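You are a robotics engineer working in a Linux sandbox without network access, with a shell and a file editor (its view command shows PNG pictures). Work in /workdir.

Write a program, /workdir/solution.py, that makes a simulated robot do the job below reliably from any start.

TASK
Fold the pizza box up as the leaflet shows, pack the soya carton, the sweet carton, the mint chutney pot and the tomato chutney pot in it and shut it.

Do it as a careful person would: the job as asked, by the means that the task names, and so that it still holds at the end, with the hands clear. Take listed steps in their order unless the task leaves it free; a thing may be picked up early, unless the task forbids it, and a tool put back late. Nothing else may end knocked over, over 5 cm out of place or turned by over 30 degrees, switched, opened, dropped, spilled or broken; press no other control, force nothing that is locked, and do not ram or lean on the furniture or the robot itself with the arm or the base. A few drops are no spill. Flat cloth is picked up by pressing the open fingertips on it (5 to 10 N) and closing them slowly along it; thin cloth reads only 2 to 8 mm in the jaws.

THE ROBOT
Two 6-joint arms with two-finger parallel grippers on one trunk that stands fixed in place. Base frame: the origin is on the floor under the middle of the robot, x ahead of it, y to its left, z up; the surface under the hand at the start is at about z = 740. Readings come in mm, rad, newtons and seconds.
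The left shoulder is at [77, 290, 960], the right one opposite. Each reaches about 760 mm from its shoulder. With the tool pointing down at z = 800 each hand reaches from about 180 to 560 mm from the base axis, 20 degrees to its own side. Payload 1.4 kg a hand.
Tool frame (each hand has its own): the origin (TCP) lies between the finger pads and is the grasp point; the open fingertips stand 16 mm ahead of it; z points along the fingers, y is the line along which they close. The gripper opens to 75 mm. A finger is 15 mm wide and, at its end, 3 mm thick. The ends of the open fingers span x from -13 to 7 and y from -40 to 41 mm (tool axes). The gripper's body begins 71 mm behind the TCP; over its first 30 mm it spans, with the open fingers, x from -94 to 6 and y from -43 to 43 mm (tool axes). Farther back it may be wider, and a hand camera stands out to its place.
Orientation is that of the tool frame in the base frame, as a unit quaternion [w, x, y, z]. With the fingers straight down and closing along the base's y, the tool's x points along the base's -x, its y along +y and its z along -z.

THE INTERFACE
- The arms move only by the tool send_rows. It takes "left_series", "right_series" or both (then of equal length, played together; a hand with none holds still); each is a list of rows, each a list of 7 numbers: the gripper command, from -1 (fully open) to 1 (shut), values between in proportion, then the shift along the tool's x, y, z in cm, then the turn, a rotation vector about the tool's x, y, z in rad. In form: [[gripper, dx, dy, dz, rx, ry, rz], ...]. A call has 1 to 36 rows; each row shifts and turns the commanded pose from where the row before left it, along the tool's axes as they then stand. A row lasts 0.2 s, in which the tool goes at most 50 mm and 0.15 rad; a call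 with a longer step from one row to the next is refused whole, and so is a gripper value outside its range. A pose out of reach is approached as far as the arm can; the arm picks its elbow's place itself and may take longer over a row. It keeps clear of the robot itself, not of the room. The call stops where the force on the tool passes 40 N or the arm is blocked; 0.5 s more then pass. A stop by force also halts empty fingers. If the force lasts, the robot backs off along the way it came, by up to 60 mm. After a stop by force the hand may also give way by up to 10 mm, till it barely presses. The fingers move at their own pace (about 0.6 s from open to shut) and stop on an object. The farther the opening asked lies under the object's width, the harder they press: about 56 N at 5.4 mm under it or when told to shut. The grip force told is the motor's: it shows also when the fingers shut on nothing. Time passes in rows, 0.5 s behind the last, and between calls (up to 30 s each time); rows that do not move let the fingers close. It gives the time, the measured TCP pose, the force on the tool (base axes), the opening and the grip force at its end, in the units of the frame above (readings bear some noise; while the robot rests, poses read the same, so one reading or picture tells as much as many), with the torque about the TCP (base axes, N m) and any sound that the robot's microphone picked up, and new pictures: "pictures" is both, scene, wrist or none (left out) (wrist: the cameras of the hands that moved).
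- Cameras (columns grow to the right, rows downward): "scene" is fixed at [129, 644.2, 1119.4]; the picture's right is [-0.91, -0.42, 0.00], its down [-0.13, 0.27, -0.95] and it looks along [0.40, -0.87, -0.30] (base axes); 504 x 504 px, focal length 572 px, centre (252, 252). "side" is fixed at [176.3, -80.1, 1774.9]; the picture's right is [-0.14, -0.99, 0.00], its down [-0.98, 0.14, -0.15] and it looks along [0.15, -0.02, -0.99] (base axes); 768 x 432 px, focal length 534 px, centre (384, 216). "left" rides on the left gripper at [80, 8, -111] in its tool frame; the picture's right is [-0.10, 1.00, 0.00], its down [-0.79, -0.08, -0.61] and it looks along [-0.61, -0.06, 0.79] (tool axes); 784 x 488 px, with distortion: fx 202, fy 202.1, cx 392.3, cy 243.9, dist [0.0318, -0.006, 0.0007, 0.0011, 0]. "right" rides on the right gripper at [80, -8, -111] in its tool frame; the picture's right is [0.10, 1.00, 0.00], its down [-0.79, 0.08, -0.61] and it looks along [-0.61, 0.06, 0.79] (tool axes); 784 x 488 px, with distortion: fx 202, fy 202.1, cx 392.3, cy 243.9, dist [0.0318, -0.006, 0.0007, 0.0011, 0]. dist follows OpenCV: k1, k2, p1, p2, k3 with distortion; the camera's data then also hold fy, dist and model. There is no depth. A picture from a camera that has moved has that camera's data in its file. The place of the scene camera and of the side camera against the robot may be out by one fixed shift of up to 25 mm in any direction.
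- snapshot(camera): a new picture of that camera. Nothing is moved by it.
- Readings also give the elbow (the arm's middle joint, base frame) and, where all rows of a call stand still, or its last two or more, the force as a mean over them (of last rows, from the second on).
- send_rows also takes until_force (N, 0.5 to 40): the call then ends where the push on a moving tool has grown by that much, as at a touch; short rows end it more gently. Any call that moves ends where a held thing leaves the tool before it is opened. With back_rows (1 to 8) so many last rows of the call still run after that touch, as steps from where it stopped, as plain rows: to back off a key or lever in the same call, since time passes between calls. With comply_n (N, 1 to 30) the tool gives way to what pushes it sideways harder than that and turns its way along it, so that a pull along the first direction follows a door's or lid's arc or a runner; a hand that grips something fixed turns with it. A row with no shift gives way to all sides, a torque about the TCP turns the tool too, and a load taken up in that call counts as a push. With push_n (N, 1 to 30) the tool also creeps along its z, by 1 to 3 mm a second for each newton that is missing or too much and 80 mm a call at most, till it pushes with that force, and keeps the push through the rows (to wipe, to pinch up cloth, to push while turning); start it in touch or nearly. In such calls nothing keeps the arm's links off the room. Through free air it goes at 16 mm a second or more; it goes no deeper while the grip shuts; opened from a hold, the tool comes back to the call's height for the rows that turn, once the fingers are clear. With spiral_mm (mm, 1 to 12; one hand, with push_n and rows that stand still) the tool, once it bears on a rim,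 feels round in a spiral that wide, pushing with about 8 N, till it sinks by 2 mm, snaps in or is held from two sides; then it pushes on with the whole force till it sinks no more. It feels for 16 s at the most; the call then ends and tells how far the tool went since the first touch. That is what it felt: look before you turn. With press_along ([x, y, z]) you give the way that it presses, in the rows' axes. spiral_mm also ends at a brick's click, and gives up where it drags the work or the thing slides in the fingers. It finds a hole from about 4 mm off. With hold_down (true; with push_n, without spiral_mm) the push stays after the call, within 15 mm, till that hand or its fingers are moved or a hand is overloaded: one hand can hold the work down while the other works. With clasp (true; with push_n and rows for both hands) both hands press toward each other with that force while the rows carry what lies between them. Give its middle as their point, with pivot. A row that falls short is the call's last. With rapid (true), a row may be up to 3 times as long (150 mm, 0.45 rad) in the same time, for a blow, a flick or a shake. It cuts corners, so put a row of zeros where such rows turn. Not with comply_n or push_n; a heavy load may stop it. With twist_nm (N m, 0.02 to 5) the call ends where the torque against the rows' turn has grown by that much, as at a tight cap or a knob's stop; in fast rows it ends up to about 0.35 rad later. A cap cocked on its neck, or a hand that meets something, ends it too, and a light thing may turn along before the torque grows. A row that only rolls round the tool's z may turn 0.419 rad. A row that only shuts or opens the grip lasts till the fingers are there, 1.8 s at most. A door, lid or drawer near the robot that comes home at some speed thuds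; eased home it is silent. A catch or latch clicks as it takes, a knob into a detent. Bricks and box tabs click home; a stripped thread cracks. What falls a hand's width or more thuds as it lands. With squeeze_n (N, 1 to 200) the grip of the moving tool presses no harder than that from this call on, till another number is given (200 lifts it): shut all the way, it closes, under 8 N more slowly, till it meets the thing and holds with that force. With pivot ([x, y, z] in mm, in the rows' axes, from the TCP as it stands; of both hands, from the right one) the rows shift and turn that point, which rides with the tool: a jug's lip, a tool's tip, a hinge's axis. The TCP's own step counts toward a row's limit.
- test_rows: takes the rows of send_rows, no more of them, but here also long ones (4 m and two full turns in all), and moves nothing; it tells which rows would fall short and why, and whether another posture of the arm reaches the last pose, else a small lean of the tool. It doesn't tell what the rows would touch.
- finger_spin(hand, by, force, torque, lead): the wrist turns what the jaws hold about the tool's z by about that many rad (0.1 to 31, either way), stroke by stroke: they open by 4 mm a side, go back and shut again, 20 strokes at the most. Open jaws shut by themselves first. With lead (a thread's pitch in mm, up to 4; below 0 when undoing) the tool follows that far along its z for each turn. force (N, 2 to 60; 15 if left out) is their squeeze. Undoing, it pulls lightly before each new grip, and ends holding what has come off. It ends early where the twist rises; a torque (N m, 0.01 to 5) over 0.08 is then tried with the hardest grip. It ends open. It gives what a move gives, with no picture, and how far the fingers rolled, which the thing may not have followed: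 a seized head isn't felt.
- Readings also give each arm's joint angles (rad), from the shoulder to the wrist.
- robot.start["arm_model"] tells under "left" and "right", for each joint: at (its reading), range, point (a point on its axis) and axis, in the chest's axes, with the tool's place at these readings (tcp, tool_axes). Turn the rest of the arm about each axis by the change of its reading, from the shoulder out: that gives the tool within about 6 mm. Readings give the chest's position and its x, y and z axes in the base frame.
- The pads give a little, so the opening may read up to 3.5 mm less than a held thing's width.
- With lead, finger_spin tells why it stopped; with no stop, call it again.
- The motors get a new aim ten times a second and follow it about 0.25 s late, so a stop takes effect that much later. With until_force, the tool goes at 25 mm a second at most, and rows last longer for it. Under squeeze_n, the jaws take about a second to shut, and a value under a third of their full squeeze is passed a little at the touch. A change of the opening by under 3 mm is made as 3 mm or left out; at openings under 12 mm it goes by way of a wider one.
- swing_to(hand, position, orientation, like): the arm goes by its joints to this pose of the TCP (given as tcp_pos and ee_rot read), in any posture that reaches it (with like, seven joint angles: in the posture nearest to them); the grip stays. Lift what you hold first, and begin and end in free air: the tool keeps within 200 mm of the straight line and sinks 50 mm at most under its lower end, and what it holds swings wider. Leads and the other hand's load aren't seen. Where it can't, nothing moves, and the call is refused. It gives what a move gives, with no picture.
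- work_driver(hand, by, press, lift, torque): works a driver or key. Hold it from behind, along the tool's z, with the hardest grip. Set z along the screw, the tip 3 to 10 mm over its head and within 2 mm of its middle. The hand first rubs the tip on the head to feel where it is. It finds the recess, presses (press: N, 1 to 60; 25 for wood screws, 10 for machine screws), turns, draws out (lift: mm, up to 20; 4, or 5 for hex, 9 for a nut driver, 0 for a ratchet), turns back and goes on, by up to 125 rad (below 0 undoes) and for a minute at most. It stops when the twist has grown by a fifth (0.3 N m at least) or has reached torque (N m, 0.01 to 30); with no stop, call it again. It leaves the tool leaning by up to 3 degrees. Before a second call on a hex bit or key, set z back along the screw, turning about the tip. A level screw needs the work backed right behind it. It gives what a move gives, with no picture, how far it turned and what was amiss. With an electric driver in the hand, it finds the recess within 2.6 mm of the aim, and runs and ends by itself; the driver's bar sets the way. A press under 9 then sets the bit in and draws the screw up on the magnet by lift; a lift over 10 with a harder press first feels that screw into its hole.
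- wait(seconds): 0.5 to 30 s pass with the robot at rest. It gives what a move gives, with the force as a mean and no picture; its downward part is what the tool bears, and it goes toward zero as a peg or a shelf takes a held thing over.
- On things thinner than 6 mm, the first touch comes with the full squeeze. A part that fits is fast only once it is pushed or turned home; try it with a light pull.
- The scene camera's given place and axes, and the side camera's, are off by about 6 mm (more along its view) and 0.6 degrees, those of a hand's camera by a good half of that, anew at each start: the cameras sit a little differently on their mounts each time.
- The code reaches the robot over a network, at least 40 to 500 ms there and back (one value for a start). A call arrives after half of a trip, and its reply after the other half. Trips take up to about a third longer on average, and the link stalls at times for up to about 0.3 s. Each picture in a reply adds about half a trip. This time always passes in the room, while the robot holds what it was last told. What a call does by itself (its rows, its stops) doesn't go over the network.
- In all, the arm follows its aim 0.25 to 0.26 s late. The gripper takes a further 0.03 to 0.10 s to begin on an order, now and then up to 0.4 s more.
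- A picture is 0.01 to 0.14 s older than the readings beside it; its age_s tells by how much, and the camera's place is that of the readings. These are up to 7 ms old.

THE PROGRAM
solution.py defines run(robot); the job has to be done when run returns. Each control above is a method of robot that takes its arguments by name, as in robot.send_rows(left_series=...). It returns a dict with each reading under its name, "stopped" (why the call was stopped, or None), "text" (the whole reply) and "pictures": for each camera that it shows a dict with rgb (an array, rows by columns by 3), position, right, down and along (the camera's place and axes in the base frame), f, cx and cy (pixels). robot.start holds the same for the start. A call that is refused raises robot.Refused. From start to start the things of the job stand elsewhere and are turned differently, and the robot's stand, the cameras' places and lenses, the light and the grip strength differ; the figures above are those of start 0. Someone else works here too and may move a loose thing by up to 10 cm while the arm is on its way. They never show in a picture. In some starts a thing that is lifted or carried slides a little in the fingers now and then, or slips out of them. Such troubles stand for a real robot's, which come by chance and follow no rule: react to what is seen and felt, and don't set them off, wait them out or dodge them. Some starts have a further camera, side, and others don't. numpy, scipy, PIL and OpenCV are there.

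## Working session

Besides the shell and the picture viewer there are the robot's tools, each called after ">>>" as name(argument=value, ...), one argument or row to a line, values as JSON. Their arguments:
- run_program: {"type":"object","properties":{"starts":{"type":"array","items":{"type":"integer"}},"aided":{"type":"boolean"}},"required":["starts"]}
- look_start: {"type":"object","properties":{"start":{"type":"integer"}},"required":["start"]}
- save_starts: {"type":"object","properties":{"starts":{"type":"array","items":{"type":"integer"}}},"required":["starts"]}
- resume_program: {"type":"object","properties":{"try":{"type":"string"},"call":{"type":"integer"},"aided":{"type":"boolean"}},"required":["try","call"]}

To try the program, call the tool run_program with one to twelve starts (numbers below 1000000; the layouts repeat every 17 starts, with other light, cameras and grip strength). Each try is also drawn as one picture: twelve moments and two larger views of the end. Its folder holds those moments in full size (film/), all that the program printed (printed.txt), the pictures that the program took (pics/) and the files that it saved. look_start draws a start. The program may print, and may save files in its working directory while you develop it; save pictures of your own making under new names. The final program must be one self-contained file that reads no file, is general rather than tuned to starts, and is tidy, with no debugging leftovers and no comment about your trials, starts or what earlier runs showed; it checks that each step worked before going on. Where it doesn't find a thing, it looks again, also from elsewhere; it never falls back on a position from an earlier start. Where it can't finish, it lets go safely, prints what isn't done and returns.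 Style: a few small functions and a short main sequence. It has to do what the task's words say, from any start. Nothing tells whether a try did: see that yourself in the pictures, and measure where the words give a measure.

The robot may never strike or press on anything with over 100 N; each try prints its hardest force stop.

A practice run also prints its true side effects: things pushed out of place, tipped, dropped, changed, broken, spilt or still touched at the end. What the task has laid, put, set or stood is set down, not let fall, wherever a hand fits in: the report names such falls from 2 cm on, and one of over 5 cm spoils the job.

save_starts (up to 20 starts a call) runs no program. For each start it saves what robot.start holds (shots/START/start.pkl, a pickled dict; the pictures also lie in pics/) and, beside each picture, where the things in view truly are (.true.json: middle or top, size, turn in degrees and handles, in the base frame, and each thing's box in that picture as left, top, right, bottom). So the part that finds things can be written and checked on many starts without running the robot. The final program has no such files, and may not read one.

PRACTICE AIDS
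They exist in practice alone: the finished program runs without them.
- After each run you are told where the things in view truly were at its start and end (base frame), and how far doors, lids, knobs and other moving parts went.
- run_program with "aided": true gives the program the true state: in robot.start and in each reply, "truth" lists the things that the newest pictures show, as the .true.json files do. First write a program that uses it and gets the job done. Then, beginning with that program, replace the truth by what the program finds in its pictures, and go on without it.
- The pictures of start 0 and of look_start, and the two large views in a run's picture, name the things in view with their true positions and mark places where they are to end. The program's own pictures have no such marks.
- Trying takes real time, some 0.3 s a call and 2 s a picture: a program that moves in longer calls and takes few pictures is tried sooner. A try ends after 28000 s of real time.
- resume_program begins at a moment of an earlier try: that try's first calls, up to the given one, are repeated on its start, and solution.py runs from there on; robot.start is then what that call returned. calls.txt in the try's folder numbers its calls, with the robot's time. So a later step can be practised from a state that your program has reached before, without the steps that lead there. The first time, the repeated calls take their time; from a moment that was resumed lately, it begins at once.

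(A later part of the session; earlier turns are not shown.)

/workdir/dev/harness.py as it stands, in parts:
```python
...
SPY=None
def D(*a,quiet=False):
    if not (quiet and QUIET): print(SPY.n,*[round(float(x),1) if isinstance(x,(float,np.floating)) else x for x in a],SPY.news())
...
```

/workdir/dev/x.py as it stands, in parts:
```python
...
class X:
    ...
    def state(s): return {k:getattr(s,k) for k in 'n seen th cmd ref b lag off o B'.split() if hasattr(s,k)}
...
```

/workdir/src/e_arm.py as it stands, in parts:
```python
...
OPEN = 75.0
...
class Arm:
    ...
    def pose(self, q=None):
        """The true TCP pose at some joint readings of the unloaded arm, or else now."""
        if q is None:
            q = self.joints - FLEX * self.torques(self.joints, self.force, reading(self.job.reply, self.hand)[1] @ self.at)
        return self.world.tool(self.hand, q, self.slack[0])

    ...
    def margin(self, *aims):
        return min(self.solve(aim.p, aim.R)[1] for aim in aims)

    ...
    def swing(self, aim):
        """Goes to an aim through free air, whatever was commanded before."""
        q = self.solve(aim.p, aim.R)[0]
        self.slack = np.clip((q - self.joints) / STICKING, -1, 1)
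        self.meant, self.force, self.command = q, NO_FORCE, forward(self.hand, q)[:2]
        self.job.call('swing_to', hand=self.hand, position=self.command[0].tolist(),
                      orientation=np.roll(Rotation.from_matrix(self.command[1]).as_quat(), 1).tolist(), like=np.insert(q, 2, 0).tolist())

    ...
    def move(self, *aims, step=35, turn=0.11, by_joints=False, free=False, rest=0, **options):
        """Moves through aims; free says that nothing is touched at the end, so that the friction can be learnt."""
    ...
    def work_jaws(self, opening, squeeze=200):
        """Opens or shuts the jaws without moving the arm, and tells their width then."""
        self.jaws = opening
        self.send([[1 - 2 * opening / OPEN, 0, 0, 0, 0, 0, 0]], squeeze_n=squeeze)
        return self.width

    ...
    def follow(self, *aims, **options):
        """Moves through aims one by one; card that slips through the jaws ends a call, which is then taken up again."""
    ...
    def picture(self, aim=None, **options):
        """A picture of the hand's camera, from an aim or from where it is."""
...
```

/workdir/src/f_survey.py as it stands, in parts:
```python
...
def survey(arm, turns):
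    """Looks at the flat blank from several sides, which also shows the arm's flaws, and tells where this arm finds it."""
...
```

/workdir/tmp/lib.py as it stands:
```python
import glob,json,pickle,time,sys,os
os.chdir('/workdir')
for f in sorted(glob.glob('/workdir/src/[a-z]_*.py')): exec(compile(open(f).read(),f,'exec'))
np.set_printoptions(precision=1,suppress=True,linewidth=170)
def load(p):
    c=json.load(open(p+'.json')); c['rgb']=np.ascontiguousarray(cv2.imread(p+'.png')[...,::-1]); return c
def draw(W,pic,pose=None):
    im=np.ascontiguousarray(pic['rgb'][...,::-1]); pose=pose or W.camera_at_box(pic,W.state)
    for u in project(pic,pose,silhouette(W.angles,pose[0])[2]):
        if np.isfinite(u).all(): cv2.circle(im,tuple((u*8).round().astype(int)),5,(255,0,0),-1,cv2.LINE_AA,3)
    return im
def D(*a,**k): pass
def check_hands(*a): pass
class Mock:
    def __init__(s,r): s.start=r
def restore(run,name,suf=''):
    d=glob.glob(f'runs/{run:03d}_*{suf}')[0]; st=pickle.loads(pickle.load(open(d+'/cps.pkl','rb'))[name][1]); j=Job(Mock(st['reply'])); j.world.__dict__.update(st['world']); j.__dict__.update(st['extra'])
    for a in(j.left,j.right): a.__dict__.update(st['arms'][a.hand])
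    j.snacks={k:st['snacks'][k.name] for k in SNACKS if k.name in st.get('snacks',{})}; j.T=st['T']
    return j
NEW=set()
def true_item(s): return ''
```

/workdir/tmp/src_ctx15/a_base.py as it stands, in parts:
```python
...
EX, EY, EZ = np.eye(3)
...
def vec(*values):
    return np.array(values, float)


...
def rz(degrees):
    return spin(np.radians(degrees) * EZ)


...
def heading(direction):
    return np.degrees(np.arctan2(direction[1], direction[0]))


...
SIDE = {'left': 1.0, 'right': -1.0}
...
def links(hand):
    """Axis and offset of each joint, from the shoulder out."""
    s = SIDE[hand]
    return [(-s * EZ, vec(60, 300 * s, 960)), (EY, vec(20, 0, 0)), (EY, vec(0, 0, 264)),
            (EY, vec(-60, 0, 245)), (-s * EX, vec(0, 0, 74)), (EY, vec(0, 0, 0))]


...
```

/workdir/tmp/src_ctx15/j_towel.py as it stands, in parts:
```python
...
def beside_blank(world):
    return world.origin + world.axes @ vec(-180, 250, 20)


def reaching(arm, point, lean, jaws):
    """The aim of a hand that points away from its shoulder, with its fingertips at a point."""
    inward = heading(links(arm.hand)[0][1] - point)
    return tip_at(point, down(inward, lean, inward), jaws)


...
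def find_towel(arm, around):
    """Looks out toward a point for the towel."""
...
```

```bash
cd /workdir && cp -r src tmp/src_ctx16 && cat > dev/x1.py <<'E'
def experiment(j):
    for arm in sorted((j.left, j.right), key=lambda arm: -SIDE[arm.hand] * arm.pose()[0][1]):
        arm.swing(arm.home)
    arm=j.right; W=j.world
    survey(arm, np.arange(96, 265, 6.0) - W.state[2])
    t=find_towel(arm, beside_blank(W)); sh=links('right')[0][1]; inward=rz(heading(sh-t))@EX
    def hold(h,jaws=None,d=vec(0,0,0)):
        p=t+back*inward+h*EZ+d
        return reaching(arm,p,np.interp(np.linalg.norm((p-sh)[:2]),(470,600,650),(25,44,52)),jaws)
    for back in range(5,70,5):
        if arm.margin(hold(70),hold(-13))>0.03: break
    T=lambda:SPY.T.get('towel',{}).get('centre')
    arm.picture(hold(70,OPEN)); arm.move(hold(-10),step=12,pictures='wrist'); arm.work_jaws(0,40); D('grip',back,arm.width,T())
    for h in (15,40,65,90):
        try: arm.follow(hold(h),step=10,pictures='wrist')
        except Stuck as e: D('E',e)
        D('lift',h,arm.pose()[0]-hold(h).p,arm.width,T())
E
./mk x1
```

```text
(no output)
```

>>> run_program(
  starts=[14,8],
  aided=true,
)

```text
start 14: the program ran to its end; ended at 42 s after 16 calls; force stops 0; side effects: checked towel was pushed out of place; checked towel is still touched; picture: runs/117_start14/film.png
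truly, at the start (base frame, mm): pizza box middle [427.0, -91.0, 742.0], turned -151.0 degrees; soya carton middle [456.0, 227.0, 764.0], turned -108.0 degrees; pizza box inside top [427.0, -92.0, 743.0], turned -151.0 degrees; sweet carton middle [531.0, 202.0, 760.0], turned -108.0 degrees; mint chutney pot middle [310.0, 275.0, 763.0], turned -108.0 degrees; tomato chutney pot middle [382.0, 252.0, 763.0], turned -108.0 degrees; pizza box right front ear middle [272.0, -43.0, 742.0], turned to 0.0 degrees (shut 90.0, open 0.0); snack board middle [420.0, 239.0, 744.0], turned -108.0 degrees; pizza box right side middle [329.0, -146.0, 742.0], turned to 0.1 degrees (shut 90.0, open 0.0); pizza box front wall middle [369.0, 11.0, 742.0], turned to -0.0 degrees (shut 90.0, open 0.0); pizza box wall top middle [355.0, 36.0, 742.0], turned to 0.0 degrees (shut 90.0, open 0.0); pizza box inner wall middle [342.0, 60.0, 742.0], turned to 0.0 degrees (shut 90.0, open 0.0); pizza box right back ear middle [386.0, -247.0, 742.0], turned to -0.0 degrees (shut 90.0, open 0.0); pizza box left front ear middle [466.0, 66.0, 742.0], turned to -0.0 degrees (shut 90.0, open 0.0); pizza box back wall middle [484.0, -193.0, 742.0], turned to 0.6 degrees (shut 90.0, open 0.0); pizza box left side middle [524.0, -36.0, 742.0], turned to -0.0 degrees (shut 90.0, open 0.0)
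truly, at the end (base frame, mm): pizza box middle [425.0, -91.0, 776.0], turned -150.0 degrees; soya carton middle [456.0, 227.0, 764.0], turned -108.0 degrees; pizza box inside top [425.0, -92.0, 777.0], turned -150.0 degrees; sweet carton middle [531.0, 202.0, 760.0], turned -108.0 degrees; mint chutney pot middle [310.0, 275.0, 763.0], turned -108.0 degrees; tomato chutney pot middle [382.0, 252.0, 763.0], turned -108.0 degrees; towel middle [691.0, -263.0, 814.0], its own corners [[763.0, -276.0, 741.0], [698.0, -340.0, 741.0], [696.0, -332.0, 805.0], [690.0, -184.0, 741.0]], 18% lying open; pizza box left lid wing middle [623.0, -241.0, 820.0], turned to 0.1 degrees (shut 90.0, open 0.0); pizza box lid middle [535.0, -289.0, 802.0], turned to 0.6 degrees (shut 90.0, open 0.0); pizza box lid flap middle [587.0, -382.0, 816.0], turned to -0.0 degrees (shut 90.0, open 0.0); pizza box left back ear middle [576.0, -136.0, 807.0], turned to 0.0 degrees (shut 90.0, open 0.0); pizza box back wall middle [481.0, -192.0, 788.0], turned to 0.6 degrees (shut 90.0, open 0.0); pizza box right lid wing middle [450.0, -342.0, 786.0], turned to -0.0 degrees (shut 90.0, open 0.0); pizza box left side middle [520.0, -35.0, 795.0], turned to -0.0 degrees (shut 90.0, open 0.0); pizza box right back ear middle [386.0, -247.0, 769.0], turned to 0.0 degrees (shut 90.0, open 0.0); snack board middle [420.0, 239.0, 744.0], turned -108.0 degrees
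truly, parts that move: pizza box right front ear turns from 90 (shut) to 0 (open) degrees: 0 at the start, 0 to 0 on the way, 0 at the end; pizza box right side turns from 90 (shut) to 0 (open) degrees: 0.1 at the start, 0.1 to 0.1 on the way, 0.1 at the end; pizza box front wall turns from 90 (shut) to 0 (open) degrees: -0 at the start, -0 to -0 on the way, -0 at the end; pizza box wall top turns from 90 (shut) to 0 (open) degrees: 0 at the start, 0 to 0 on the way, 0 at the end; pizza box inner wall turns from 90 (shut) to 0 (open) degrees: 0 at the start, 0 to 0 on the way, 0 at the end; pizza box right back ear turns from 90 (shut) to 0 (open) degrees: -0 at the start, -0 to -0 on the way, 0 at the end; pizza box left front ear turns from 90 (shut) to 0 (open) degrees: -0 at the start, -0 to -0 on the way, -0 at the end; pizza box back wall turns from 90 (shut) to 0 (open) degrees: 0.6 at the start, 0.5 to 0.6 on the way, 0.6 at the end

start 8: the program ran to its end; ended at 37 s after 16 calls; force stops 0; side effects: checked towel was pushed out of place; checked towel is still touched; picture: runs/117_start8/film.png
truly, at the start (base frame, mm): pizza box middle [426.0, -42.0, 742.0], turned -135.0 degrees; soya carton middle [509.0, 363.0, 764.0], turned -18.0 degrees; pizza box inside top [427.0, -44.0, 743.0], turned -135.0 degrees; sweet carton middle [534.0, 438.0, 760.0], turned -18.0 degrees; mint chutney pot middle [461.0, 218.0, 763.0], turned -19.0 degrees; tomato chutney pot middle [484.0, 289.0, 763.0], turned -18.0 degrees; pizza box right front ear middle [264.0, -39.0, 742.0], turned to 0.0 degrees (shut 90.0, open 0.0); pizza box front wall middle [343.0, 40.0, 742.0], turned to 0.0 degrees (shut 90.0, open 0.0); pizza box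 wall top middle [323.0, 60.0, 742.0], turned to 0.0 degrees (shut 90.0, open 0.0); pizza box inner wall middle [303.0, 80.0, 742.0], turned to 0.0 degrees (shut 90.0, open 0.0); pizza box right side middle [347.0, -122.0, 741.0], turned to 0.0 degrees (shut 90.0, open 0.0); pizza box left front ear middle [421.0, 119.0, 742.0], turned to 0.0 degrees (shut 90.0, open 0.0); pizza box left side middle [504.0, 37.0, 742.0], turned to -0.0 degrees (shut 90.0, open 0.0); pizza box right back ear middle [429.0, -203.0, 742.0], turned to 0.1 degrees (shut 90.0, open 0.0); snack board middle [497.0, 327.0, 744.0], turned -18.0 degrees; pizza box back wall middle [508.0, -125.0, 742.0], turned to 0.1 degrees (shut 90.0, open 0.0)
truly, at the end (base frame, mm): pizza box middle [421.0, -39.0, 767.0], turned -136.0 degrees; soya carton middle [509.0, 363.0, 764.0], turned -18.0 degrees; pizza box inside top [423.0, -40.0, 769.0], turned -136.0 degrees; sweet carton middle [534.0, 438.0, 760.0], turned -18.0 degrees; mint chutney pot middle [461.0, 218.0, 763.0], turned -19.0 degrees; tomato chutney pot middle [484.0, 289.0, 763.0], turned -18.0 degrees; towel middle [737.0, -217.0, 804.0], its own corners [[795.0, -238.0, 741.0], [757.0, -305.0, 741.0], [720.0, -281.0, 801.0], [743.0, -136.0, 741.0]], 19% lying open; pizza box lid flap middle [651.0, -276.0, 827.0], turned to -0.1 degrees (shut 90.0, open 0.0); pizza box left lid wing middle [653.0, -132.0, 804.0], turned to 0.0 degrees (shut 90.0, open 0.0); pizza box lid middle [578.0, -200.0, 806.0], turned to 1.9 degrees (shut 90.0, open 0.0); pizza box left back ear middle [582.0, -44.0, 781.0], turned to 0.0 degrees (shut 90.0, open 0.0); pizza box right lid wing middle [507.0, -273.0, 808.0], turned to -0.0 degrees (shut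 90.0, open 0.0); pizza box back wall middle [502.0, -122.0, 784.0], turned to 2.2 degrees (shut 90.0, open 0.0); pizza box right back ear middle [421.0, -199.0, 785.0], turned to 0.1 degrees (shut 90.0, open 0.0); pizza box left side middle [502.0, 38.0, 765.0], turned to 0.0 degrees (shut 90.0, open 0.0); snack board middle [497.0, 327.0, 744.0], turned -18.0 degrees
truly, parts that move: pizza box right front ear turns from 90 (shut) to 0 (open) degrees: 0 at the start, 0 to 0 on the way, 0 at the end; pizza box front wall turns from 90 (shut) to 0 (open) degrees: 0 at the start, 0 to 0 on the way, 0 at the end; pizza box wall top turns from 90 (shut) to 0 (open) degrees: 0 at the start, 0 to 0 on the way, 0 at the end; pizza box inner wall turns from 90 (shut) to 0 (open) degrees: 0 at the start, 0 to 0 on the way, 0 at the end; pizza box right side turns from 90 (shut) to 0 (open) degrees: 0 at the start, 0 to 0 on the way, 0 at the end; pizza box left front ear turns from 90 (shut) to 0 (open) degrees: 0 at the start, 0 to 0 on the way, 0 at the end; pizza box left side turns from 90 (shut) to 0 (open) degrees: -0 at the start, -0 to -0 on the way, 0 at the end; pizza box right back ear turns from 90 (shut) to 0 (open) degrees: 0.1 at the start, 0.1 to 0.1 on the way, 0.1 at the end
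```

```bash
cd /workdir && ./sm 117 | cut -c1-700; ls runs/117_start14/film runs/117_start14/pics | tr '\n' ' '; python3 - <<'E'
import cv2,glob,numpy as np
I=[]
for s in (14,8):
    fs=sorted(glob.glob(f'/workdir/runs/117_start{s}/pics/*_right.png'))
    for f in (fs[-6],fs[-1]):
        im=cv2.imread(f)[100:400,230:560]; I.append(cv2.resize(im,None,fx=1.6,fy=1.6,interpolation=cv2.INTER_CUBIC))
cv2.imwrite('/workdir/tmp/a.png',np.vstack([np.hstack(I[:2]),np.hstack(I[2:])]))
E
```

```text
117_start14
8 survey 6 [412 -93 208] @427,-91,209|9 towel [680 -255 760] 2402 [698.0, -264.0, 763]|12 grip 5 4 [697.0, -263.0, 756]|13 lift 15 [-0 -0 -2] 4 [695.0, -263.0, 763] box(422,-90,4,209,1)|14 lift 40 [0 -0 -2] 4 [694.0, -263.0, 778] box(422,-89,15,209,5)|15 lift 65 [0 -1 -2] 4 [692.0, -263.0, 794] box(422,-89,24,210,8)|16 lift 90 [0 -0 -2] 4 [691.0, -263.0, 813] box(425,-91,35,210,11)|16 end t=42|
117_start8
8 survey 6 [422 -53 222] @426,-42,225|9 towel [739 -226 760] 2202 [751.0, -218.0, 762]|12 grip 5 5 [749.0, -216.0, 757] @424,-40,225|13 lift 15 [-3 -0 -10] 5 [744.0, -218.0, 762] back=2 lid=2 @421,-37,225|14 lift 40 [-6 -1 -18] 5 [740.0, -218.0, 771] box(418,-36,6,224,2)|15 lift 65 [-7 -1 -17] 5 [739.0, -217.0, 788] box(419,-37,17,224,5)|16 lift 90 [-5 -1 -18] 5 [737.0, -217.0, 804] box(421,-39,26,224,8)|16 end t=37|
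runs/117_start14/film: 00_0s.png 01_6s.png 02_6s.png 03_12s.png 04_18s.png 05_18s.png 06_26s.png 07_26s.png 08_36s.png 09_42s.png 10_42s.png 11_42s.png  runs/117_start14/pics: 000_left.json 000_left.png 000_right.json 000_right.png 000_scene.json 000_scene.png 000_side.json 000_side.png 003_right.json 003_right.png 005_right.json 005_right.png 006_right.json 006_right.png 008_right.json 008_right.png 009_right.json 009_right.png 011_right.json 011_right.png 012_right.json 012_right.png 014_right.json 014_right.png 015_right.json 015_right.png 018_right.json 018_right.png 019_right.json 019_right.png 020_right.json 020_right.png 021_right.json 021_right.png 
```

View /workdir/tmp/a.png

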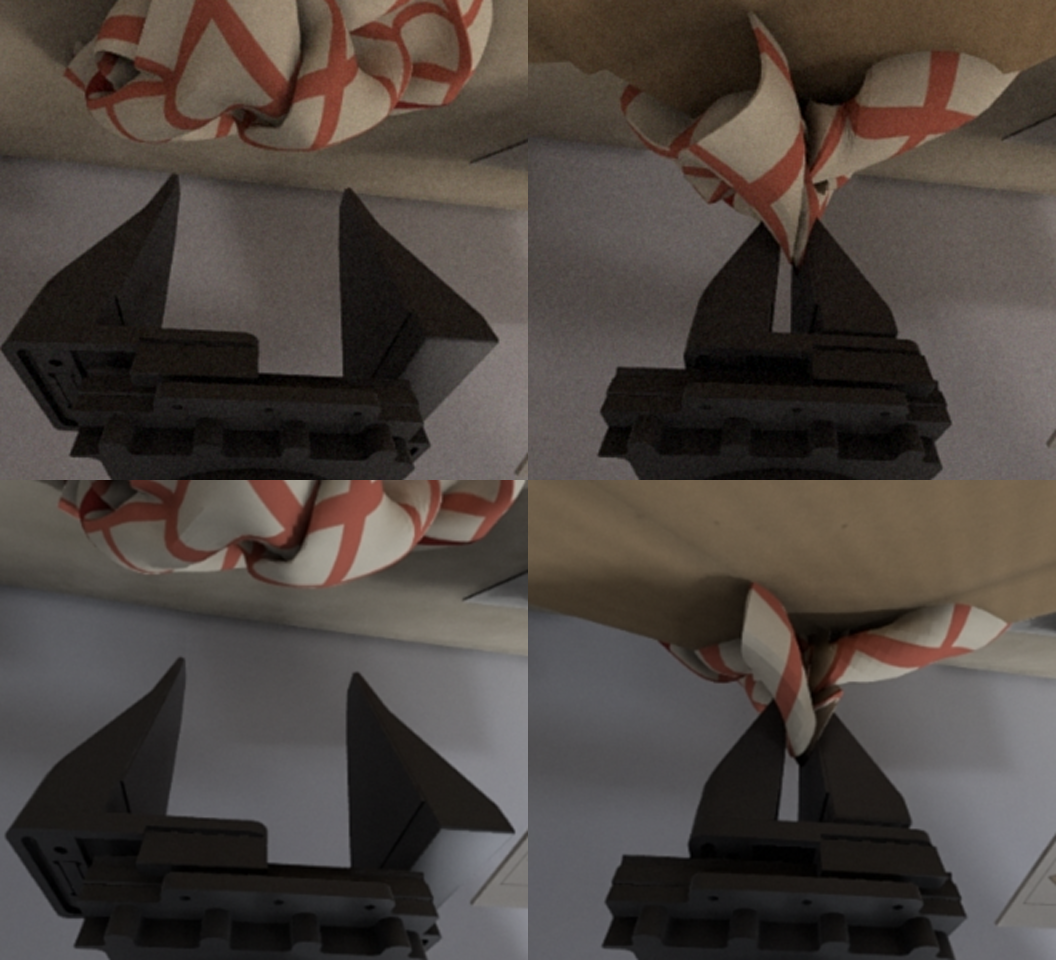

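```bash
cd /workdir && cat > tmp/st2.py <<'E'
exec(open('/workdir/tmp/lib.py').read())
N={'s+':'right side','s-':'left side','be+':'right back ear','be-':'left back ear','back':'back wall','lid':'lid'}
for d in sorted(glob.glob('runs/*')):
    n=int(os.path.basename(d)[:3])
    if n<int(sys.argv[1]) or not os.path.exists(d+'/log.pkl'): continue
    L=pickle.load(open(d+'/log.pkl','rb')); T={}; out=''; st=0; F=[]
    f=lambda ks:' '.join('%s=%.0f'%(k,T['pizza box '+N[k]]['now']) for k in ks if 'pizza box '+N[k] in T)
    for e in L:
        for t in e['r'].get('truth') or []: T[t['name']]=t
        if e['fn'][:1]==['lift_lid']:
            if st==0: out+=pre; st=1
            F.append('%.0f'%np.linalg.norm(e['r'].get('right_force',[0])))
        elif st==1 and 'look' in e['fn'] and e['r'].get('truth'): out+=' | F '+','.join(F)+' | '+f(N); st=2
        pre=f(['s+','s-','be+','be-'])
    if out: print(os.path.basename(d),out,'JAM' if 'does not slip' in open(d+'/printed.txt').read() else '')
E
python3 tmp/st2.py 84; ALL=1 ./lg 116 64 494 499 r back lid be+ be- side+ side- w+ w-;  ALL=1 ./lg 116 64 662 668 r back lid be+ be- side+ side- w+ w-
```

```text
092_start1 s+=89 s-=89 be+=82 be-=86 | F 7,5,3 | s+=89 s-=89 be+=82 be-=87 back=0 lid=-1 
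093_start1 s+=89 s-=89 be+=82 be-=86 | F 7,4,2 | s+=89 s-=89 be+=82 be-=87 back=22 lid=-2 
094_start1 s+=89 s-=89 be+=82 be-=86 | F 5,3,2 | s+=89 s-=89 be+=82 be-=87 back=0 lid=-1 
095_start1 s+=89 s-=89 be+=82 be-=86 | F 6,4,4 | s+=89 s-=89 be+=82 be-=87 back=22 lid=-2 
096_start19 s+=89 s-=90 be+=89 be-=89 | F 6,4,2 | s+=89 s-=90 be+=89 be-=89 back=0 lid=-1 
096_start23 s+=89 s-=89 be+=87 be-=87 | F 7,4,3 | s+=89 s-=89 be+=87 be-=87 back=0 lid=1 
096_start27 s+=89 s-=89 be+=84 be-=89 | F 5,5,2 | s+=89 s-=89 be+=85 be-=89 back=0 lid=-1 
096_start28 s+=89 s-=89 be+=84 be-=92 | F 5,3,2 | s+=89 s-=89 be+=84 be-=92 back=0 lid=-1 
096_start29 s+=89 s-=89 be+=85 be-=87 | F 5,3,3 | s+=89 s-=89 be+=86 be-=88 back=0 lid=-1 
096_start30 s+=89 s-=89 be+=80 be-=88 | F 6,3,3 | s+=89 s-=89 be+=80 be-=88 back=0 lid=0 
096_start32 s+=89 s-=89 be+=85 be-=88 | F 7,3,3 | s+=89 s-=89 be+=86 be-=89 back=0 lid=-1 
096_start33 s+=89 s-=90 be+=82 be-=89 | F 5,3,4 | s+=89 s-=90 be+=82 be-=89 back=0 lid=-1 
099_start17 s+=89 s-=89 be+=84 be-=86 | F 6,4,3 | s+=89 s-=89 be+=84 be-=87 back=0 lid=-1 
099_start21 s+=89 s-=89 be+=85 be-=95 | F 5,4,3 | s+=89 s-=89 be+=85 be-=95 back=0 lid=-1 
099_start22 s+=89 s-=89 be+=84 be-=93 | F 6,3,3 | s+=89 s-=89 be+=85 be-=93 back=0 lid=-1 
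099_start24 s+=89 s-=89 be+=83 be-=89 | F 7,5,4 | s+=89 s-=89 be+=83 be-=89 back=0 lid=-1 
111_start34 s+=89 s-=89 be+=81 be-=85 | F 5,4,1 | s+=89 s-=89 be+=82 be-=86 back=0 lid=-0 
111_start35 s+=89 s-=90 be+=84 be-=82 | F 6,5,2 | s+=89 s-=89 be+=84 be-=82 back=0 lid=-1 
111_start36 s+=90 s-=90 be+=88 be-=88 | F 7,3,3 | s+=90 s-=90 be+=89 be-=88 back=0 lid=-1 
111_start37 s+=89 s-=89 be+=84 be-=90 | F 5,4,3 | s+=89 s-=89 be+=84 be-=90 back=0 lid=-1 
111_start38 s+=89 s-=89 be+=84 be-=91 | F 5,4,3 | s+=89 s-=89 be+=85 be-=91 back=0 lid=-1 
111_start39 s+=89 s-=90 be+=82 be-=87 | F 7,5,3 | s+=89 s-=90 be+=83 be-=87 back=0 lid=-0 
111_start40 s+=89 s-=89 be+=80 be-=88 | F 7,4,3 | s+=89 s-=89 be+=80 be-=89 back=0 lid=4 
111_start41 s+=89 s-=89 be+=85 be-=91 | F 5,4,3 | s+=89 s-=89 be+=85 be-=91 back=0 lid=-1 
111_start44 s+=89 s-=89 be+=84 be-=92 | F 6,4,3 | s+=89 s-=89 be+=84 be-=92 back=0 lid=-1 
111_start45 s+=90 s-=90 be+=83 be-=90 | F 8,2,2 | s+=89 s-=90 be+=83 be-=90 back=0 lid=-1 
111_start46 s+=89 s-=90 be+=86 be-=86 | F 7,3,3 | s+=89 s-=90 be+=86 be-=86 back=0 lid=2 JAM
111_start47 s+=89 s-=89 be+=84 be-=89 | F 7,4,2 | s+=89 s-=89 be+=84 be-=89 back=0 lid=-1 
116_start50 s+=89 s-=89 be+=86 be-=85 | F 5,4,2 | s+=89 s-=89 be+=86 be-=85 back=0 lid=-1 
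116_start51 s+=89 s-=89 be+=81 be-=83 | F 7,4,3 | s+=89 s-=89 be+=81 be-=83 back=0 lid=-2 
116_start52 s+=89 s-=89 be+=82 be-=88 | F 6,4,3 | s+=89 s-=89 be+=83 be-=89 back=0 lid=-1 
116_start55 s+=89 s-=89 be+=82 be-=93 | F 5,3,3 | s+=89 s-=89 be+=83 be-=93 back=0 lid=-1 
116_start58 s+=89 s-=89 be+=87 be-=84 | F 5,3,3 | s+=89 s-=89 be+=88 be-=85 back=0 lid=4 
116_start61 s+=89 s-=89 be+=86 be-=89 | F 6,3,3 | s+=89 s-=89 be+=87 be-=89 back=-0 lid=-1 
116_start62 s+=89 s-=89 be+=80 be-=92 | F 6,3,3 | s+=89 s-=89 be+=81 be-=92 back=0 lid=-1 
116_start64 s+=89 s-=90 be+=78 be-=93 | F 4,2 | s+=89 s-=90 be+=79 be-=93 back=15 lid=10 JAM
494 come_d 96,261,73 L 4,0 w45 g0 F 0,0,-2 B 374,-97,183,0 0 -0 78 93 89 90 89 87
495 come_d 97,263,19 L 4,0 w45 g0 F 0,1,-2 B 374,-97,183,0 0 -0 78 93 89 90 89 87
496 work_j 92,263,17 L 5,0 w3 g23 F 0,0,0 B 373,-97,183,0 0 -0 78 93 89 90 85 87
497 lift_l 90,146,147 L 3,-21 w3 g19 F 1,3,1 B 370,-94,181,0 0 27 78 93 89 90 85 87
498 lift_l 90,146,147 L 3,-21 w3 g19 F 1,2,-1 B 370,-93,181,0 0 26 78 93 89 90 85 87
499 withdr 91,148,146 L 3,-21 w3 g19 F 1,2,0 B 370,-91,181,0 0 27 78 93 89 90 85 87
662 settle 127,330,227 L 0,0 w75 g0 F -1,0,0 B 370,-89,181,0 8 10 70 93 89 90 85 87
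663 tuck_l 127,330,227 L 0,0 w75 g0 F 0,-1,0 B 370,-89,181,0 8 10 70 93 89 90 85 87
664 tuck_l 42,362,88 L 13,28 w0 g36 F 0,2,-1 B 370,-89,181,0 8 10 70 93 89 90 85 87
665 tuck_l 14,339,10 L 12,29 w0 g37 F 0,-1,0 B 370,-89,181,0 8 10 70 93 89 90 85 87
666 tuck_l 12,98,178 L 14,26 w0 g37 F 1,-4,-3 B 371,-83,181,3 8 92 70 93 89 90 84 87
667 tuck_l 11,109,155 L 15,26 w0 g37 F -1,-2,-2 B 364,-12,184,0 8 92 70 93 89 90 80 87
668 tuck_l 21,189,182 L 14,28 w0 g37 F 3,0,1 B 364,-12,184,0 8 62 70 93 89 90 80 87
```

```bash
cd /workdir && for d in runs/111_* runs/116_*; do echo -n "$(basename $d) "; grep -E '^[0-9]+ ear ' $d/printed.txt | sed -E 's/box\([^)]*\)//; s/near[0-9]+//; s/^[0-9]+ ear //; s/\.[0-9]*//g; s/ +/ /g; s/(back|front|top|inner|lid)=-?[0-9]+//g' | tr '\n' '|' | cut -c1-200; grep -oE 'back ear[+-]:[0-9]+' $d/printed.txt | tr '\n' ' '; echo; done 2>/dev/null | paste - - | cut -c1-230; cat src/g_fold.py
```

```text
111_start34 [ 4 1 -1] side-=87 be-=160|[-6 1 -0] side+=87 side-=80 be+=158 be-=86 |[ 1 2 -2] fe-=171 side-=87 |[-4 -1 -2] fe+=159 side+=86 fe-=93 side-=80|	back ear+:82 back ear-:84 
111_start35 [ 5 1 -2] side-=87 be-=160 |[-3 -0 -0] side+=87 side-=80 be+=160 be-=82|[ 4 -0 -2] fe-=172 side-=87 |[ 0 -1 1] fe+=162 side+=87 fe-=96 side-=81 |	back ear+:82 back ear-:81 
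111_start36 [ 2 1 -1] side-=87 be-=161|[-2 -1 -0] side+=87 be+=163 fe+=-4 side-=82 be-=88 |[ 0 -1 -1] side-=88 fe-=169 |[-3 -0 1 ] side+=86 fe+=163 side-=82 fe-=95 |	back ear+:88 back ear-:87 
111_start37 [1 1 0] side-=87 be-=165 |[-7 1 0] fe+=-5 side+=87 side-=82 be+=155 be-=90|[ 1 0 -0] fe-=169 side-=88 |[-3 1 -1] fe+=159 side+=87 fe-=94 side-=82|	back ear+:84 back ear-:90 
111_start38 [ 1 -0 -0 ] side-=87 be-=171 |[-6 0 2] side+=87 be+=159 side-=80 be-=91 |[-0 -0 2 ] fe-=166 side-=87 |[-5 0 -0] fe+=154 side+=87 fe-=88 side-=80|	back ear+:84 back ear-:91 
111_start39 [ 1 0 -0] side-=87 be-=163 |[-5 0 0] side+=87 be+=161 side-=80 be-=87|[ 1 -0 -0] fe-=171 side-=88|[-4 -1 -1] fe+=154 side+=87 fe-=93 side-=80 |	back ear+:80 back ear-:84 
111_start40 [ 1 1 -2] side-=87 be-=167|[-6 1 1] side+=87 be+=156 side-=80 be-=89 |[ 6 -2 -2] side-=86 fe-=172 |[-3 2 2] side+=87 fe+=158 side-=80 fe-=97 |	back ear+:80 back ear-:88 
111_start41 [-0 1 0] side-=87 be-=168 |[-7 1 0] side+=87 be+=156 side-=82 be-=91|[ 0 -1 2] side-=88 fe-=168|[-4 1 1] side+=87 fe+=154 side-=82 fe-=91 |	back ear+:87 back ear-:93 
111_start44 [ 3 -0 -2] side-=86 be-=169 |[-2 1 -1] side+=87 be+=164 side-=81 be-=93 |[ 0 -0 0] fe-=170 side-=87|[-4 1 0] fe+=159 side+=87 fe-=93 side-=81 |	back ear+:78 back ear-:88 
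111_start45 [ 1 1 -1] side-=87 be-=165 |[-6 1 -0] side+=88 be+=159 fe+=-4 side-=82 be-=90|[ 2 1 -1] side-=87 fe-=172|[-2 -0 0] side+=88 fe+=151 side-=82 fe-=98 |	back ear+:82 back ear-:88 
111_start46 [ 3 0 -0] be-=161 side-=87|[-3 -1 -0] side+=87 be+=164 be-=86 side-=81|[ 6 -2 -2] fe-=165 side-=87|[-1 -0 -0] side+=88 fe+=156 fe-=88 side-=81 |	back ear+:85 back ear-:84 back ear+:79 back ear-:84 
111_start47 [ 0 1 -0] side-=87 be-=164|[-6 1 0] side+=87 be+=162 side-=81 be-=90|[ 3 0 -2] fe-=172 side-=87|[-3 -0 -2 ] fe+=154 side+=87 fe-=94 side-=81|	back ear+:82 back ear-:88 back ear+:74 back ear-:84 
116_start48 	116_start49 
116_start50 [ 3 1 -0] side-=87 be-=159|[-1 -0 1] side+=87 side-=80 be+=163 be-=85 |[ 4 2 -2 ] fe-=172 side-=87|[-3 -0 1] fe+=154 side+=87 fe-=95 side-=80|	back ear+:87 back ear-:84 
116_start51 [1 2 0] side-=87 be-=161|[-5 1 -0] fe+=1 side+=87 side-=81 be+=158 be-=83 |[ 2 -1 -3] fe-=172 side-=87 |[-5 1 -0] fe+=160 side+=86 fe-=93 side-=81 |	back ear+:81 back ear-:82 
116_start52 [-0 2 0] side-=87 be-=166 |[-7 1 2] side+=86 side-=80 be+=160 be-=89|[5 1 1] fe-=168 side-=87|[-5 -0 -0] fe+=158 side+=86 fe-=94 side-=80 |	back ear+:83 back ear-:88 
116_start55 [ 5 -1 -1] side-=87 be-=168 |[-5 -0 0] side+=88 be+=155 side-=80 be-=93 |[-1 -0 1] side-=88 fe-=166|[-3 -0 -1] side+=87 fe+=152 side-=80 fe-=89 |	back ear+:84 back ear-:92 
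116_start58 [ 5 1 -2 ] side-=87 be-=164 |[-3 -0 -0] side+=87 be+=163 side-=79 be-=85 |[4 0 1 ] side-=87 fe-=172 |[0 0 0] side+=86 fe+=160 side-=80 fe-=96 |	back ear+:86 back ear-:83 
116_start61 [ 2 1 -1] side-=87 be-=166|[-4 0 -0] side+=87 be+=162 side-=81 be-=89 |[ 1 -1 -0] fe-=171 side-=87|[-5 -1 -3 ] fe+=153 side+=87 fe-=92 side-=82|	back ear+:85 back ear-:88 
116_start62 [ 0 -0 0] side-=88 be-=169|[-7 1 2] side+=87 be+=152 side-=80 be-=92 |[ 0 -0 -0] side-=86 fe-=172|[-3 1 0] side+=87 fe+=160 side-=80 fe-=96|	back ear+:79 back ear-:90 
116_start64 [ 0 -0 1] side-=87 be-=170 |[-7 1 -0] side+=88 be+=153 side-=82 be-=93|[ 2 -1 -1] fe-=172 side-=87|[-6 1 2] fe+=155 side+=87 fe-=94 side-=82 |	back ear+:79 back ear-:93 


# ---------------------------------------------------------------- creasing

# For each level crease: x and y where one hand holds the card down, where along the crease the other lifts and where it folds,
# the angle that it folds to and the least angle that the panel may spring back to. The flap keeps enough spring to hold the lid shut.
BENDS = {'side-': (15, -42, 65, 30, 147, 74.5), 'side+': (-5, -42, 65, 30, 147, 74.5), 'wing-': (24, 176, 282, 244, 165, 87),
         'wing+': (-35, 156, 280, 225, 168, 89.5), 'flap': (25, 188, -24, -24, 146, 70)}


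class Straddle:
    """A hand over a level crease, with its inner finger over the card and its outer finger at the panel's edge.

    Places are given by how far they lie outside the crease and above the table. A positive lean raises the outer finger;
    the pitch leans the hand along the crease, away from the other hand.
    """

    def __init__(self, arm, crease, along, pitch):
        panel = PANELS[crease]
        self.arm, self.out, self.length = arm, panel.out, (panel.outline @ panel.out[:2]).max() - panel.at
        self.hinge = panel.at * panel.out + along * np.abs(np.cross(panel.out, EZ))
        self.pitch = pitch * abs(panel.out[0])
        self.sense = min((1, -1), key=lambda s: abs(arm.solve(*arm.job.aim(self.hinge, down(heading(self.out) + 90 * s))[:2])[0][5]))

    def aim(self, finger, out, up, lean, width, push=(0, 0), jaws=None):
        """The aim that has the tip of the outer (1) or inner (-1) finger at a place and pushes outward and upward with it."""
        across = rz(heading(self.out))
        R = across @ ry(-lean) @ across.T @ down(heading(self.out) + 90 * self.sense, self.pitch, 90)
        corner = TIP + vec(6 * np.sign(R[1, 0] * self.pitch), finger * self.sense * width / 2, 0)
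        return self.arm.job.aim(self.hinge + out * self.out + up * EZ, R, jaws or width, push[0] * self.out + push[1] * EZ, corner)

    def station(self, angle, push=0.0, gap=0.0, climb=0.0):
        """The aim of the outer finger that holds the panel at an angle: by its edge, and from upright on by its face."""
        (s, c), radius = sincos(angle), self.length - 12
        lean, width = np.interp(angle, (40, 160), (-6, 0)), np.interp(angle, (30, 90, 160), (60, 40, 30))
        if angle > 90:
            return self.aim(1, radius * c + 1.5 * s + gap, radius * s + 1.5 * (1 - c), lean, width, push * vec(-s, c) + climb * vec(c, s))
        rise = np.interp(angle, (12, 30, 90), (-0.2, 0.3, 0.1))
        return self.aim(1, self.length * c + gap, max(1.5, self.length * s - 12), lean, width, (-push, push * rise + climb))

    def contact(self):
        """The angle at which the outer finger holds the panel, and how much nearer the crease than meant its tip lies."""
        tip = self.arm.point(self.arm.at) - self.hinge
        out, up = tip @ self.out, tip[2]
        if out < 0:
            return heading((out, up - 3)) % 360, self.length - 12 - np.hypot(out, up - 3)
        angle = np.degrees(np.arccos(min(out / self.length, 0.95)))
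        return angle, self.length * sincos(angle)[0] - 12 - up

    def descend(self, aim):
        high = aim._replace(p=vec(*aim.p[:2], TABLE + CLEAR + 20))
        self.arm.travel(high, height=0, squeeze_n=200)
        self.arm.settle(high, 4)
        self.arm.move(aim, step=15, free=True)
        self.arm.settle(aim, 2)

    def lift_edge(self):
        """Stands on the inner finger, takes the flat panel's edge with the very tip of the outer one and leans over with it.

        Tells whether the edge went so far that it stays clear of the table.
        """
        def stand(lean, drag, jaws=self.length - 6):
            return self.aim(-1, foot, 2.5, lean, max(jaws, arm.width - 1), (-drag, -23), jaws)

        arm, foot = self.arm, self.length + 7 - OPEN
        self.descend(self.aim(-1, foot, 9, 1, OPEN))
        arm.move(self.aim(-1, foot, 0.5, 1, OPEN), stand(1, 2, OPEN), stand(-4.3, 2, OPEN), step=4)
        arm.follow(stand(-4.3, 5), squeeze_n=8, rest=3)
        arm.follow(stand(-2, 7), turn=0.01)
        for lean, turn in ((1, 0.015), (18, 0.06), (27, 0.07)):
            arm.follow(stand(lean, 7.5), turn=turn, squeeze_n=12)
            if arm.grip < 2:
                break
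        D('edge', lean, arm.width, arm.grip)  #dev
        arm.follow(stand(min(lean, 8), 0, OPEN), self.aim(-1, foot, 12, 2, OPEN), squeeze_n=200)
        return lean > 20

    def fold_over(self, rest, peak):
        """Sweeps a raised panel upright, presses it on step by step to the peak angle and lets it spring back."""
        arm, start, push = self.arm, max(12, rest - 15), 3.5
        self.descend(self.station(start, gap=9).shifted(3 * EZ))
        arm.move(self.station(start, gap=6), *(self.station(angle, 5 if rest < 40 else np.interp(angle - rest, (0, 30), (0, 3)))
                                               for angle in np.arange(start, max(rest + 25, 75), 10)), step=5)
        angle, low = self.contact()
        trace = [round(angle), round(low)]  #dev
        for _ in range(14):
            if angle > peak - 3 or push > 12:
                break
            arm.move(self.station(min(angle + 18, peak), push, climb=np.clip(0.12 * low, -1.5, 2.5)), step=6)
            before, (angle, low) = angle, self.contact()
            push += 1.5 * (angle < before + 7)
            trace += [round(angle), round(low)]  #dev
        D('peak', *[f'{a}/{b}' for a, b in zip(trace[::2], trace[1::2])], push)  #dev
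        arm.move(*map(self.station, np.linspace(angle, min(angle, 75), 5)), self.aim(1, 20, CLEAR, 0, 48), step=12, free=True)


def bend(holder, folder, crease, place):
    """Lifts a flat panel's edge and folds the panel over, with the card held down, till it stays up."""
    world, (x, y, lift_at, fold_at, peak, least) = folder.world, BENDS[crease]
    for _ in range(6):
        rest = world.angle(crease)
        if rest > least:
            return
        if off(world.state[:3], place) > 24:
            holder.park()
            place_box(folder, place)
        lifter, sweeper = Straddle(folder, crease, lift_at, 0), Straddle(folder, crease, fold_at, 28)
        folder.travel(sweeper.station(90).shifted(vec(0, -40, 70)), height=0)
        pin(holder, x, y, down(-80, 47, -70) if PANELS[crease].parent == 'lid' else rx(34) @ down(0, 10), 0, 20)
        world.expect(crease, 10, 5)
        if rest > 20 or any(lifter.lift_edge() for _ in range(2)):
            world.expect(crease, 58, 24)
            sweeper.fold_over(rest, peak)
            peak, least = min(peak + 4, 171), least - 1.5
        unpin(holder)
        look(folder, sweeper.aim(1, -10, 100, 0, OPEN))
    raise Stuck(f'the {crease} panel does not stay up')
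```

```bash
cd /workdir && cat src/c_vision.py | sed -n 1,107p; sed -i 's/n<88/n<int(sys.argv[1])/' tmp/st1.py; python3 tmp/st1.py 111 | cut -c1-130
```

```text
# ---------------------------------------------------------------- pictures

CARD_OVER_TABLE = 0.26      # how much the card's log(red / blue) lies above the table's
UNSURE = 10.0               # a panel whose angle is in this much doubt is not used to place the box


def project(picture, pose, points):
    """Pixels of points, seen by a camera at pose = (position, axes); nan for what lies out of its sight."""
    x, y, z = np.moveaxis((points - pose[0]) @ pose[1], -1, 0)
    z = np.where(z > 0.39 * np.hypot(x, y), z, np.nan)
    x, y = x / z, y / z
    k1, k2, p1, p2, k3 = picture.get('dist', np.zeros(5))
    r2 = x * x + y * y
    k = 1 + r2 * (k1 + r2 * (k2 + r2 * k3))
    x, y = x * k + 2 * p1 * x * y + p2 * (r2 + 2 * x * x), y * k + p1 * (r2 + 2 * y * y) + 2 * p2 * x * y
    return np.stack([picture['f'] * x + picture['cx'], picture.get('fy', picture['f']) * y + picture['cy']], -1) - 0.5


def colours_at(picture, pixels):
    """Smoothed colours at a grid of pixels; black outside the picture."""
    if 'smooth' not in picture:
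        picture['smooth'] = cv2.GaussianBlur(picture['rgb'].astype(np.float32), (0, 0), 0.7)
    return cv2.remap(picture['smooth'], np.nan_to_num(pixels, nan=-9).astype(np.float32), None, cv2.INTER_LINEAR)


def brownness(colours):
    return np.log((colours[..., 0] + 4) / (colours[..., 2] + 4))


def table_grid(x0, x1, y0, y1, step, z):
    x, y = np.meshgrid(np.arange(x0, x1, step), np.arange(y0, y1, step))
    return np.dstack([x, y, np.full(x.shape, z)]).astype(float)


def find_edges(picture, pixels, normals, reach, limit):
    """For each pixel, how far along its normal the card ends and the table begins; nan where no such edge is near."""
    steps = np.arange(-reach - 4, reach + 4.1, 0.5)
    colours = colours_at(picture, pixels[:, None] + steps[None, :, None] * normals[:, None])
    brown, green = brownness(colours), colours[..., 1]
    inside, outside = np.s_[:, 3:-13], np.s_[:, 13:-3]
    fits = (brown[inside] > limit) & (brown[outside] < limit) & (brown[outside] > limit - 0.3) & (green.min(1, keepdims=True) > 1) \
        & (green[outside] > 0.75 * green[inside]) & (green[inside] > 0.3 * green[outside])
    drop = np.where(fits, brown[inside] - brown[outside], 0)
    best = (np.minimum(drop, 0.3) * (1 - 0.3 * np.abs(steps[8:-8]) / reach)).argmax(1)
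    rows, near = np.arange(len(best))[:, None], best[:, None] + np.arange(3, 14)
    window = colours[rows, near]
    slope = np.einsum('nkc,nc->nk', window[:, 2:] - window[:, :-2], window[:, -1] - window[:, 0]).clip(1e-3) ** 2
    return np.where(drop[rows[:, 0], best] > 0.14, np.sum(slope * steps[near[:, 1:-1]], 1) / slope.sum(1), np.nan)


def blurred_outline(picture, pose, angles):
    """For each sample of the box's outline at these crease angles: 0 where a picture has a sharp edge, up to 1 where it has none."""
    _, _, points, outward = silhouette(angles, pose[0])
    across = colours_at(picture, project(picture, pose, points[:, None] + np.arange(-3, 2.1)[:, None] * outward[:, None]))
    return np.clip(1 - np.ptp(np.log(across + 10), 1).max(1) / 0.15, 0, 1)


def nudged(pose, change):
    return pose[0] + change[:3], spin(change[3:6]) @ pose[1]


def match_box(picture, pose, spread, angles, doubts, limit):
    """Fits the camera's pose (box frame, with covariance spread) and the crease angles to the box's outline.

    Returns the changes to both, their covariance and how many points of the outline were found.
    """
    size = 6 + len(angles)
    root = np.zeros((size, size))
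    root[:6, :6], root[6:, 6:] = np.linalg.cholesky(spread), np.diag(doubts)
    state, sure = np.zeros(size), {'floor': True}
    for name, doubt in zip(CREASES, doubts):
        sure[name] = doubt < UNSURE and sure[PANELS[name].parent]
    for reach in (20, 12, 7, 4, 3):
        change = root @ state
        now = nudged(pose, change)
        index, face, points, outward = silhouette(angles + change[6:], now[0])
        pixels = project(picture, now, points)
        along = project(picture, now, points + np.cross(outward, points - now[0]) / 300) - pixels
        normals = along[:, ::-1] * (1, -1) / np.linalg.norm(along, axis=1, keepdims=True)
        normals *= np.sign(np.sum(normals * (project(picture, now, points + outward) - pixels), 1))[:, None]
        edges = find_edges(picture, pixels, normals, reach, limit)
        found = np.isfinite(edges) & np.array(list(sure.values()))[EDGE_PANEL[index]]
        targets = (pixels + edges[:, None] * normals)[found]

        def misses(trial):
            change = root @ trial
            seen = project(picture, nudged(pose, change), edge_places(angles + change[6:], index[found], face[found]))
            return np.nan_to_num(np.sum((seen - targets) * normals[found], 1))

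        def costs(trial):
            scale, miss = max(0.6, reach / 6), misses(trial)
            return np.concatenate([np.sign(miss) * np.sqrt(np.log1p((miss / scale) ** 2)), trial])

        fit = least_squares(costs, state, max_nfev=15)
        state = fit.x
    return root @ state, root @ np.linalg.inv(fit.jac.T @ fit.jac) @ root.T, int(np.sum(np.abs(misses(state)) < 1.2))


def fingertip_pixel(grey, guess):
    """The apex of the dark finger near a pixel: the middle of its topmost row that is four pixels wide."""
    zoom, (left, top) = 4, np.round(guess - 16).astype(int)
    patch = cv2.resize(grey[top:top + 40, left:left + 32], None, fx=zoom, fy=zoom, interpolation=cv2.INTER_LINEAR)
    dark = patch < (np.percentile(patch, 3) + np.percentile(patch, 70)) / 2
    row = max(np.flatnonzero(dark.sum(1) < 4 * zoom), default=0)
    return vec(left, top) + (vec(np.flatnonzero(dark[row]).mean() if dark[row].any() else np.nan, row) + 0.5) / zoom - 0.5


111_start34  so  -5, 30,  0 sw   4, 39,  1 mi -30,  4,  0 to  26,-71,  0 | w+ 85.9 w- 86.9 s+ 89.1 s- 89.2 
111_start35  so  -4, 35,  0 sw   6, 37,  0 mi -28,  6,  0 to  29,-69,  0 | w+ 85.6 w- 87.1 s+ 89.2 s- 89.2 
111_start36  so  -1, 31,  0 | w+ 85.6 w- 86.7 s+ 89.7 s- 89.7 
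111_start37  so  -3, 31,  1 sw   7, 40,  0 mi -28,  3,  0 to  32,-64,  0 | w+ 85.7 w- 87.0 s+ 89.1 s- 89.2 
111_start39  so  -5, 32,  1 sw   3, 40,  0 mi -26,  4,  0 to  27,-70,  0 | w+ 85.2 w- 86.8 s+ 89.1 s- 89.5 
111_start40  so  -4, 29,  0 sw   7, 38, -1 mi -27,  3,  0 to  26,-71,  0 | w+ 86.1 w- 86.5 s+ 88.8 s- 89.1 
111_start41  so  -4, 30,  2 sw   2, 40,  0 mi -25,  5,  0 to  26,-70,  0 | w+ 86.0 w- 86.8 s+ 89.1 s- 89.1 
111_start44  so  -6, 32,  0 sw   3, 42,  0 mi -32,  7,  0 to  28,-72,  0 | w+ 85.9 w- 86.7 s+ 89.2 s- 89.2 
111_start45  so  -4, 27,  1 sw   4, 39,  1 mi -25,  9,  0 to  29,-69,  0 | w+ 85.6 w- 86.8 s+ 89.3 s- 89.9 
111_start46  so  -5, 31,  1 sw   1, 39,  0 mi -45,  3,  0 to  29,-65,  0 | w+ 86.5 w- 86.9 s+ 89.2 s- 91.4 JAM
111_start47  so  -2, 32,  0 sw   4, 41,  0 mi -24,  5,  0 to  28,-67,  0 | w+ 86.1 w- 87.2 s+ 89.1 s- 89.4 
112_start36  so  -3, 29,  0 sw   3,  2,  0 mi   4, -3,  0 to   2, -6,  0 | w+ 85.6 w- 86.7 s+ 89.6 s- 89.3 
115_start36  so  -2, 29,  0 sw   8,  3, -1 mi   6, -4,  0 to   3, -6,  0 | w+ 85.6 w- 86.7 s+ 89.6 s- 89.7 
116_start50  so   4, -2, -1 sw   3, -0,  0 mi   0, -5,  0 to   1, -5,  0 | w+ 85.6 w- 86.5 s+ 89.1 s- 89.2 
116_start51  so   3,  0,  1 sw   8,  4,  0 mi   4, -5,  0 to   2, -4,  0 | w+ 86.2 w- 87.2 s+ 89.0 s- 89.1 
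116_start52  so  -0, -6,  1 sw   7, -0,  0 mi   1, -5,  0 to   0, -3,  0 | w+ 85.9 w- 87.2 s+ 89.1 s- 89.4 
116_start55  so  12, -6,  0 sw  -1, -2,  0 mi   2, -4,  0 to  -1,-13,  0 | w+ 85.8 w- 87.4 s+ 89.1 s- 89.4 
116_start58  so   1, -6,  0 sw   4, -1,  0 mi   1, -3,  0 to   2, -6,  0 | w+ 85.4 w- 87.0 s+ 89.3 s- 89.2 
116_start61  so   2, -4,  1 sw   5,  2,  0 mi   1, -4,  0 to   3,  3,  0 | w+ 85.8 w- 86.3 s+ 89.2 s- 89.2 
116_start62  so   4, -4,  0 sw   3,  7,  0 mi   5, -4,  0 to   3, -5,  0 | w+ 86.5 w- 86.3 s+ 89.0 s- 89.2 
116_start64  so   4, -4,  0 sw   5,  0,  0 mi   5,  0,  0 to   2, -6,  0 | w+ 84.7 w- 87.0 s+ 88.7 s- 89.9 JAM
soya carton [-1.9 29.1  0. ] [ 4.3 17.   0.7]
sweet carton [ 3.7 21.8  0. ] [ 2.3 19.2  0.4]
mint chutney pot [-11.8   1.6   0. ] [16.6  4.6  0. ]
tomato chutney pot [ 14.7 -38.6   0. ] [13.2 32.   0. ]
```

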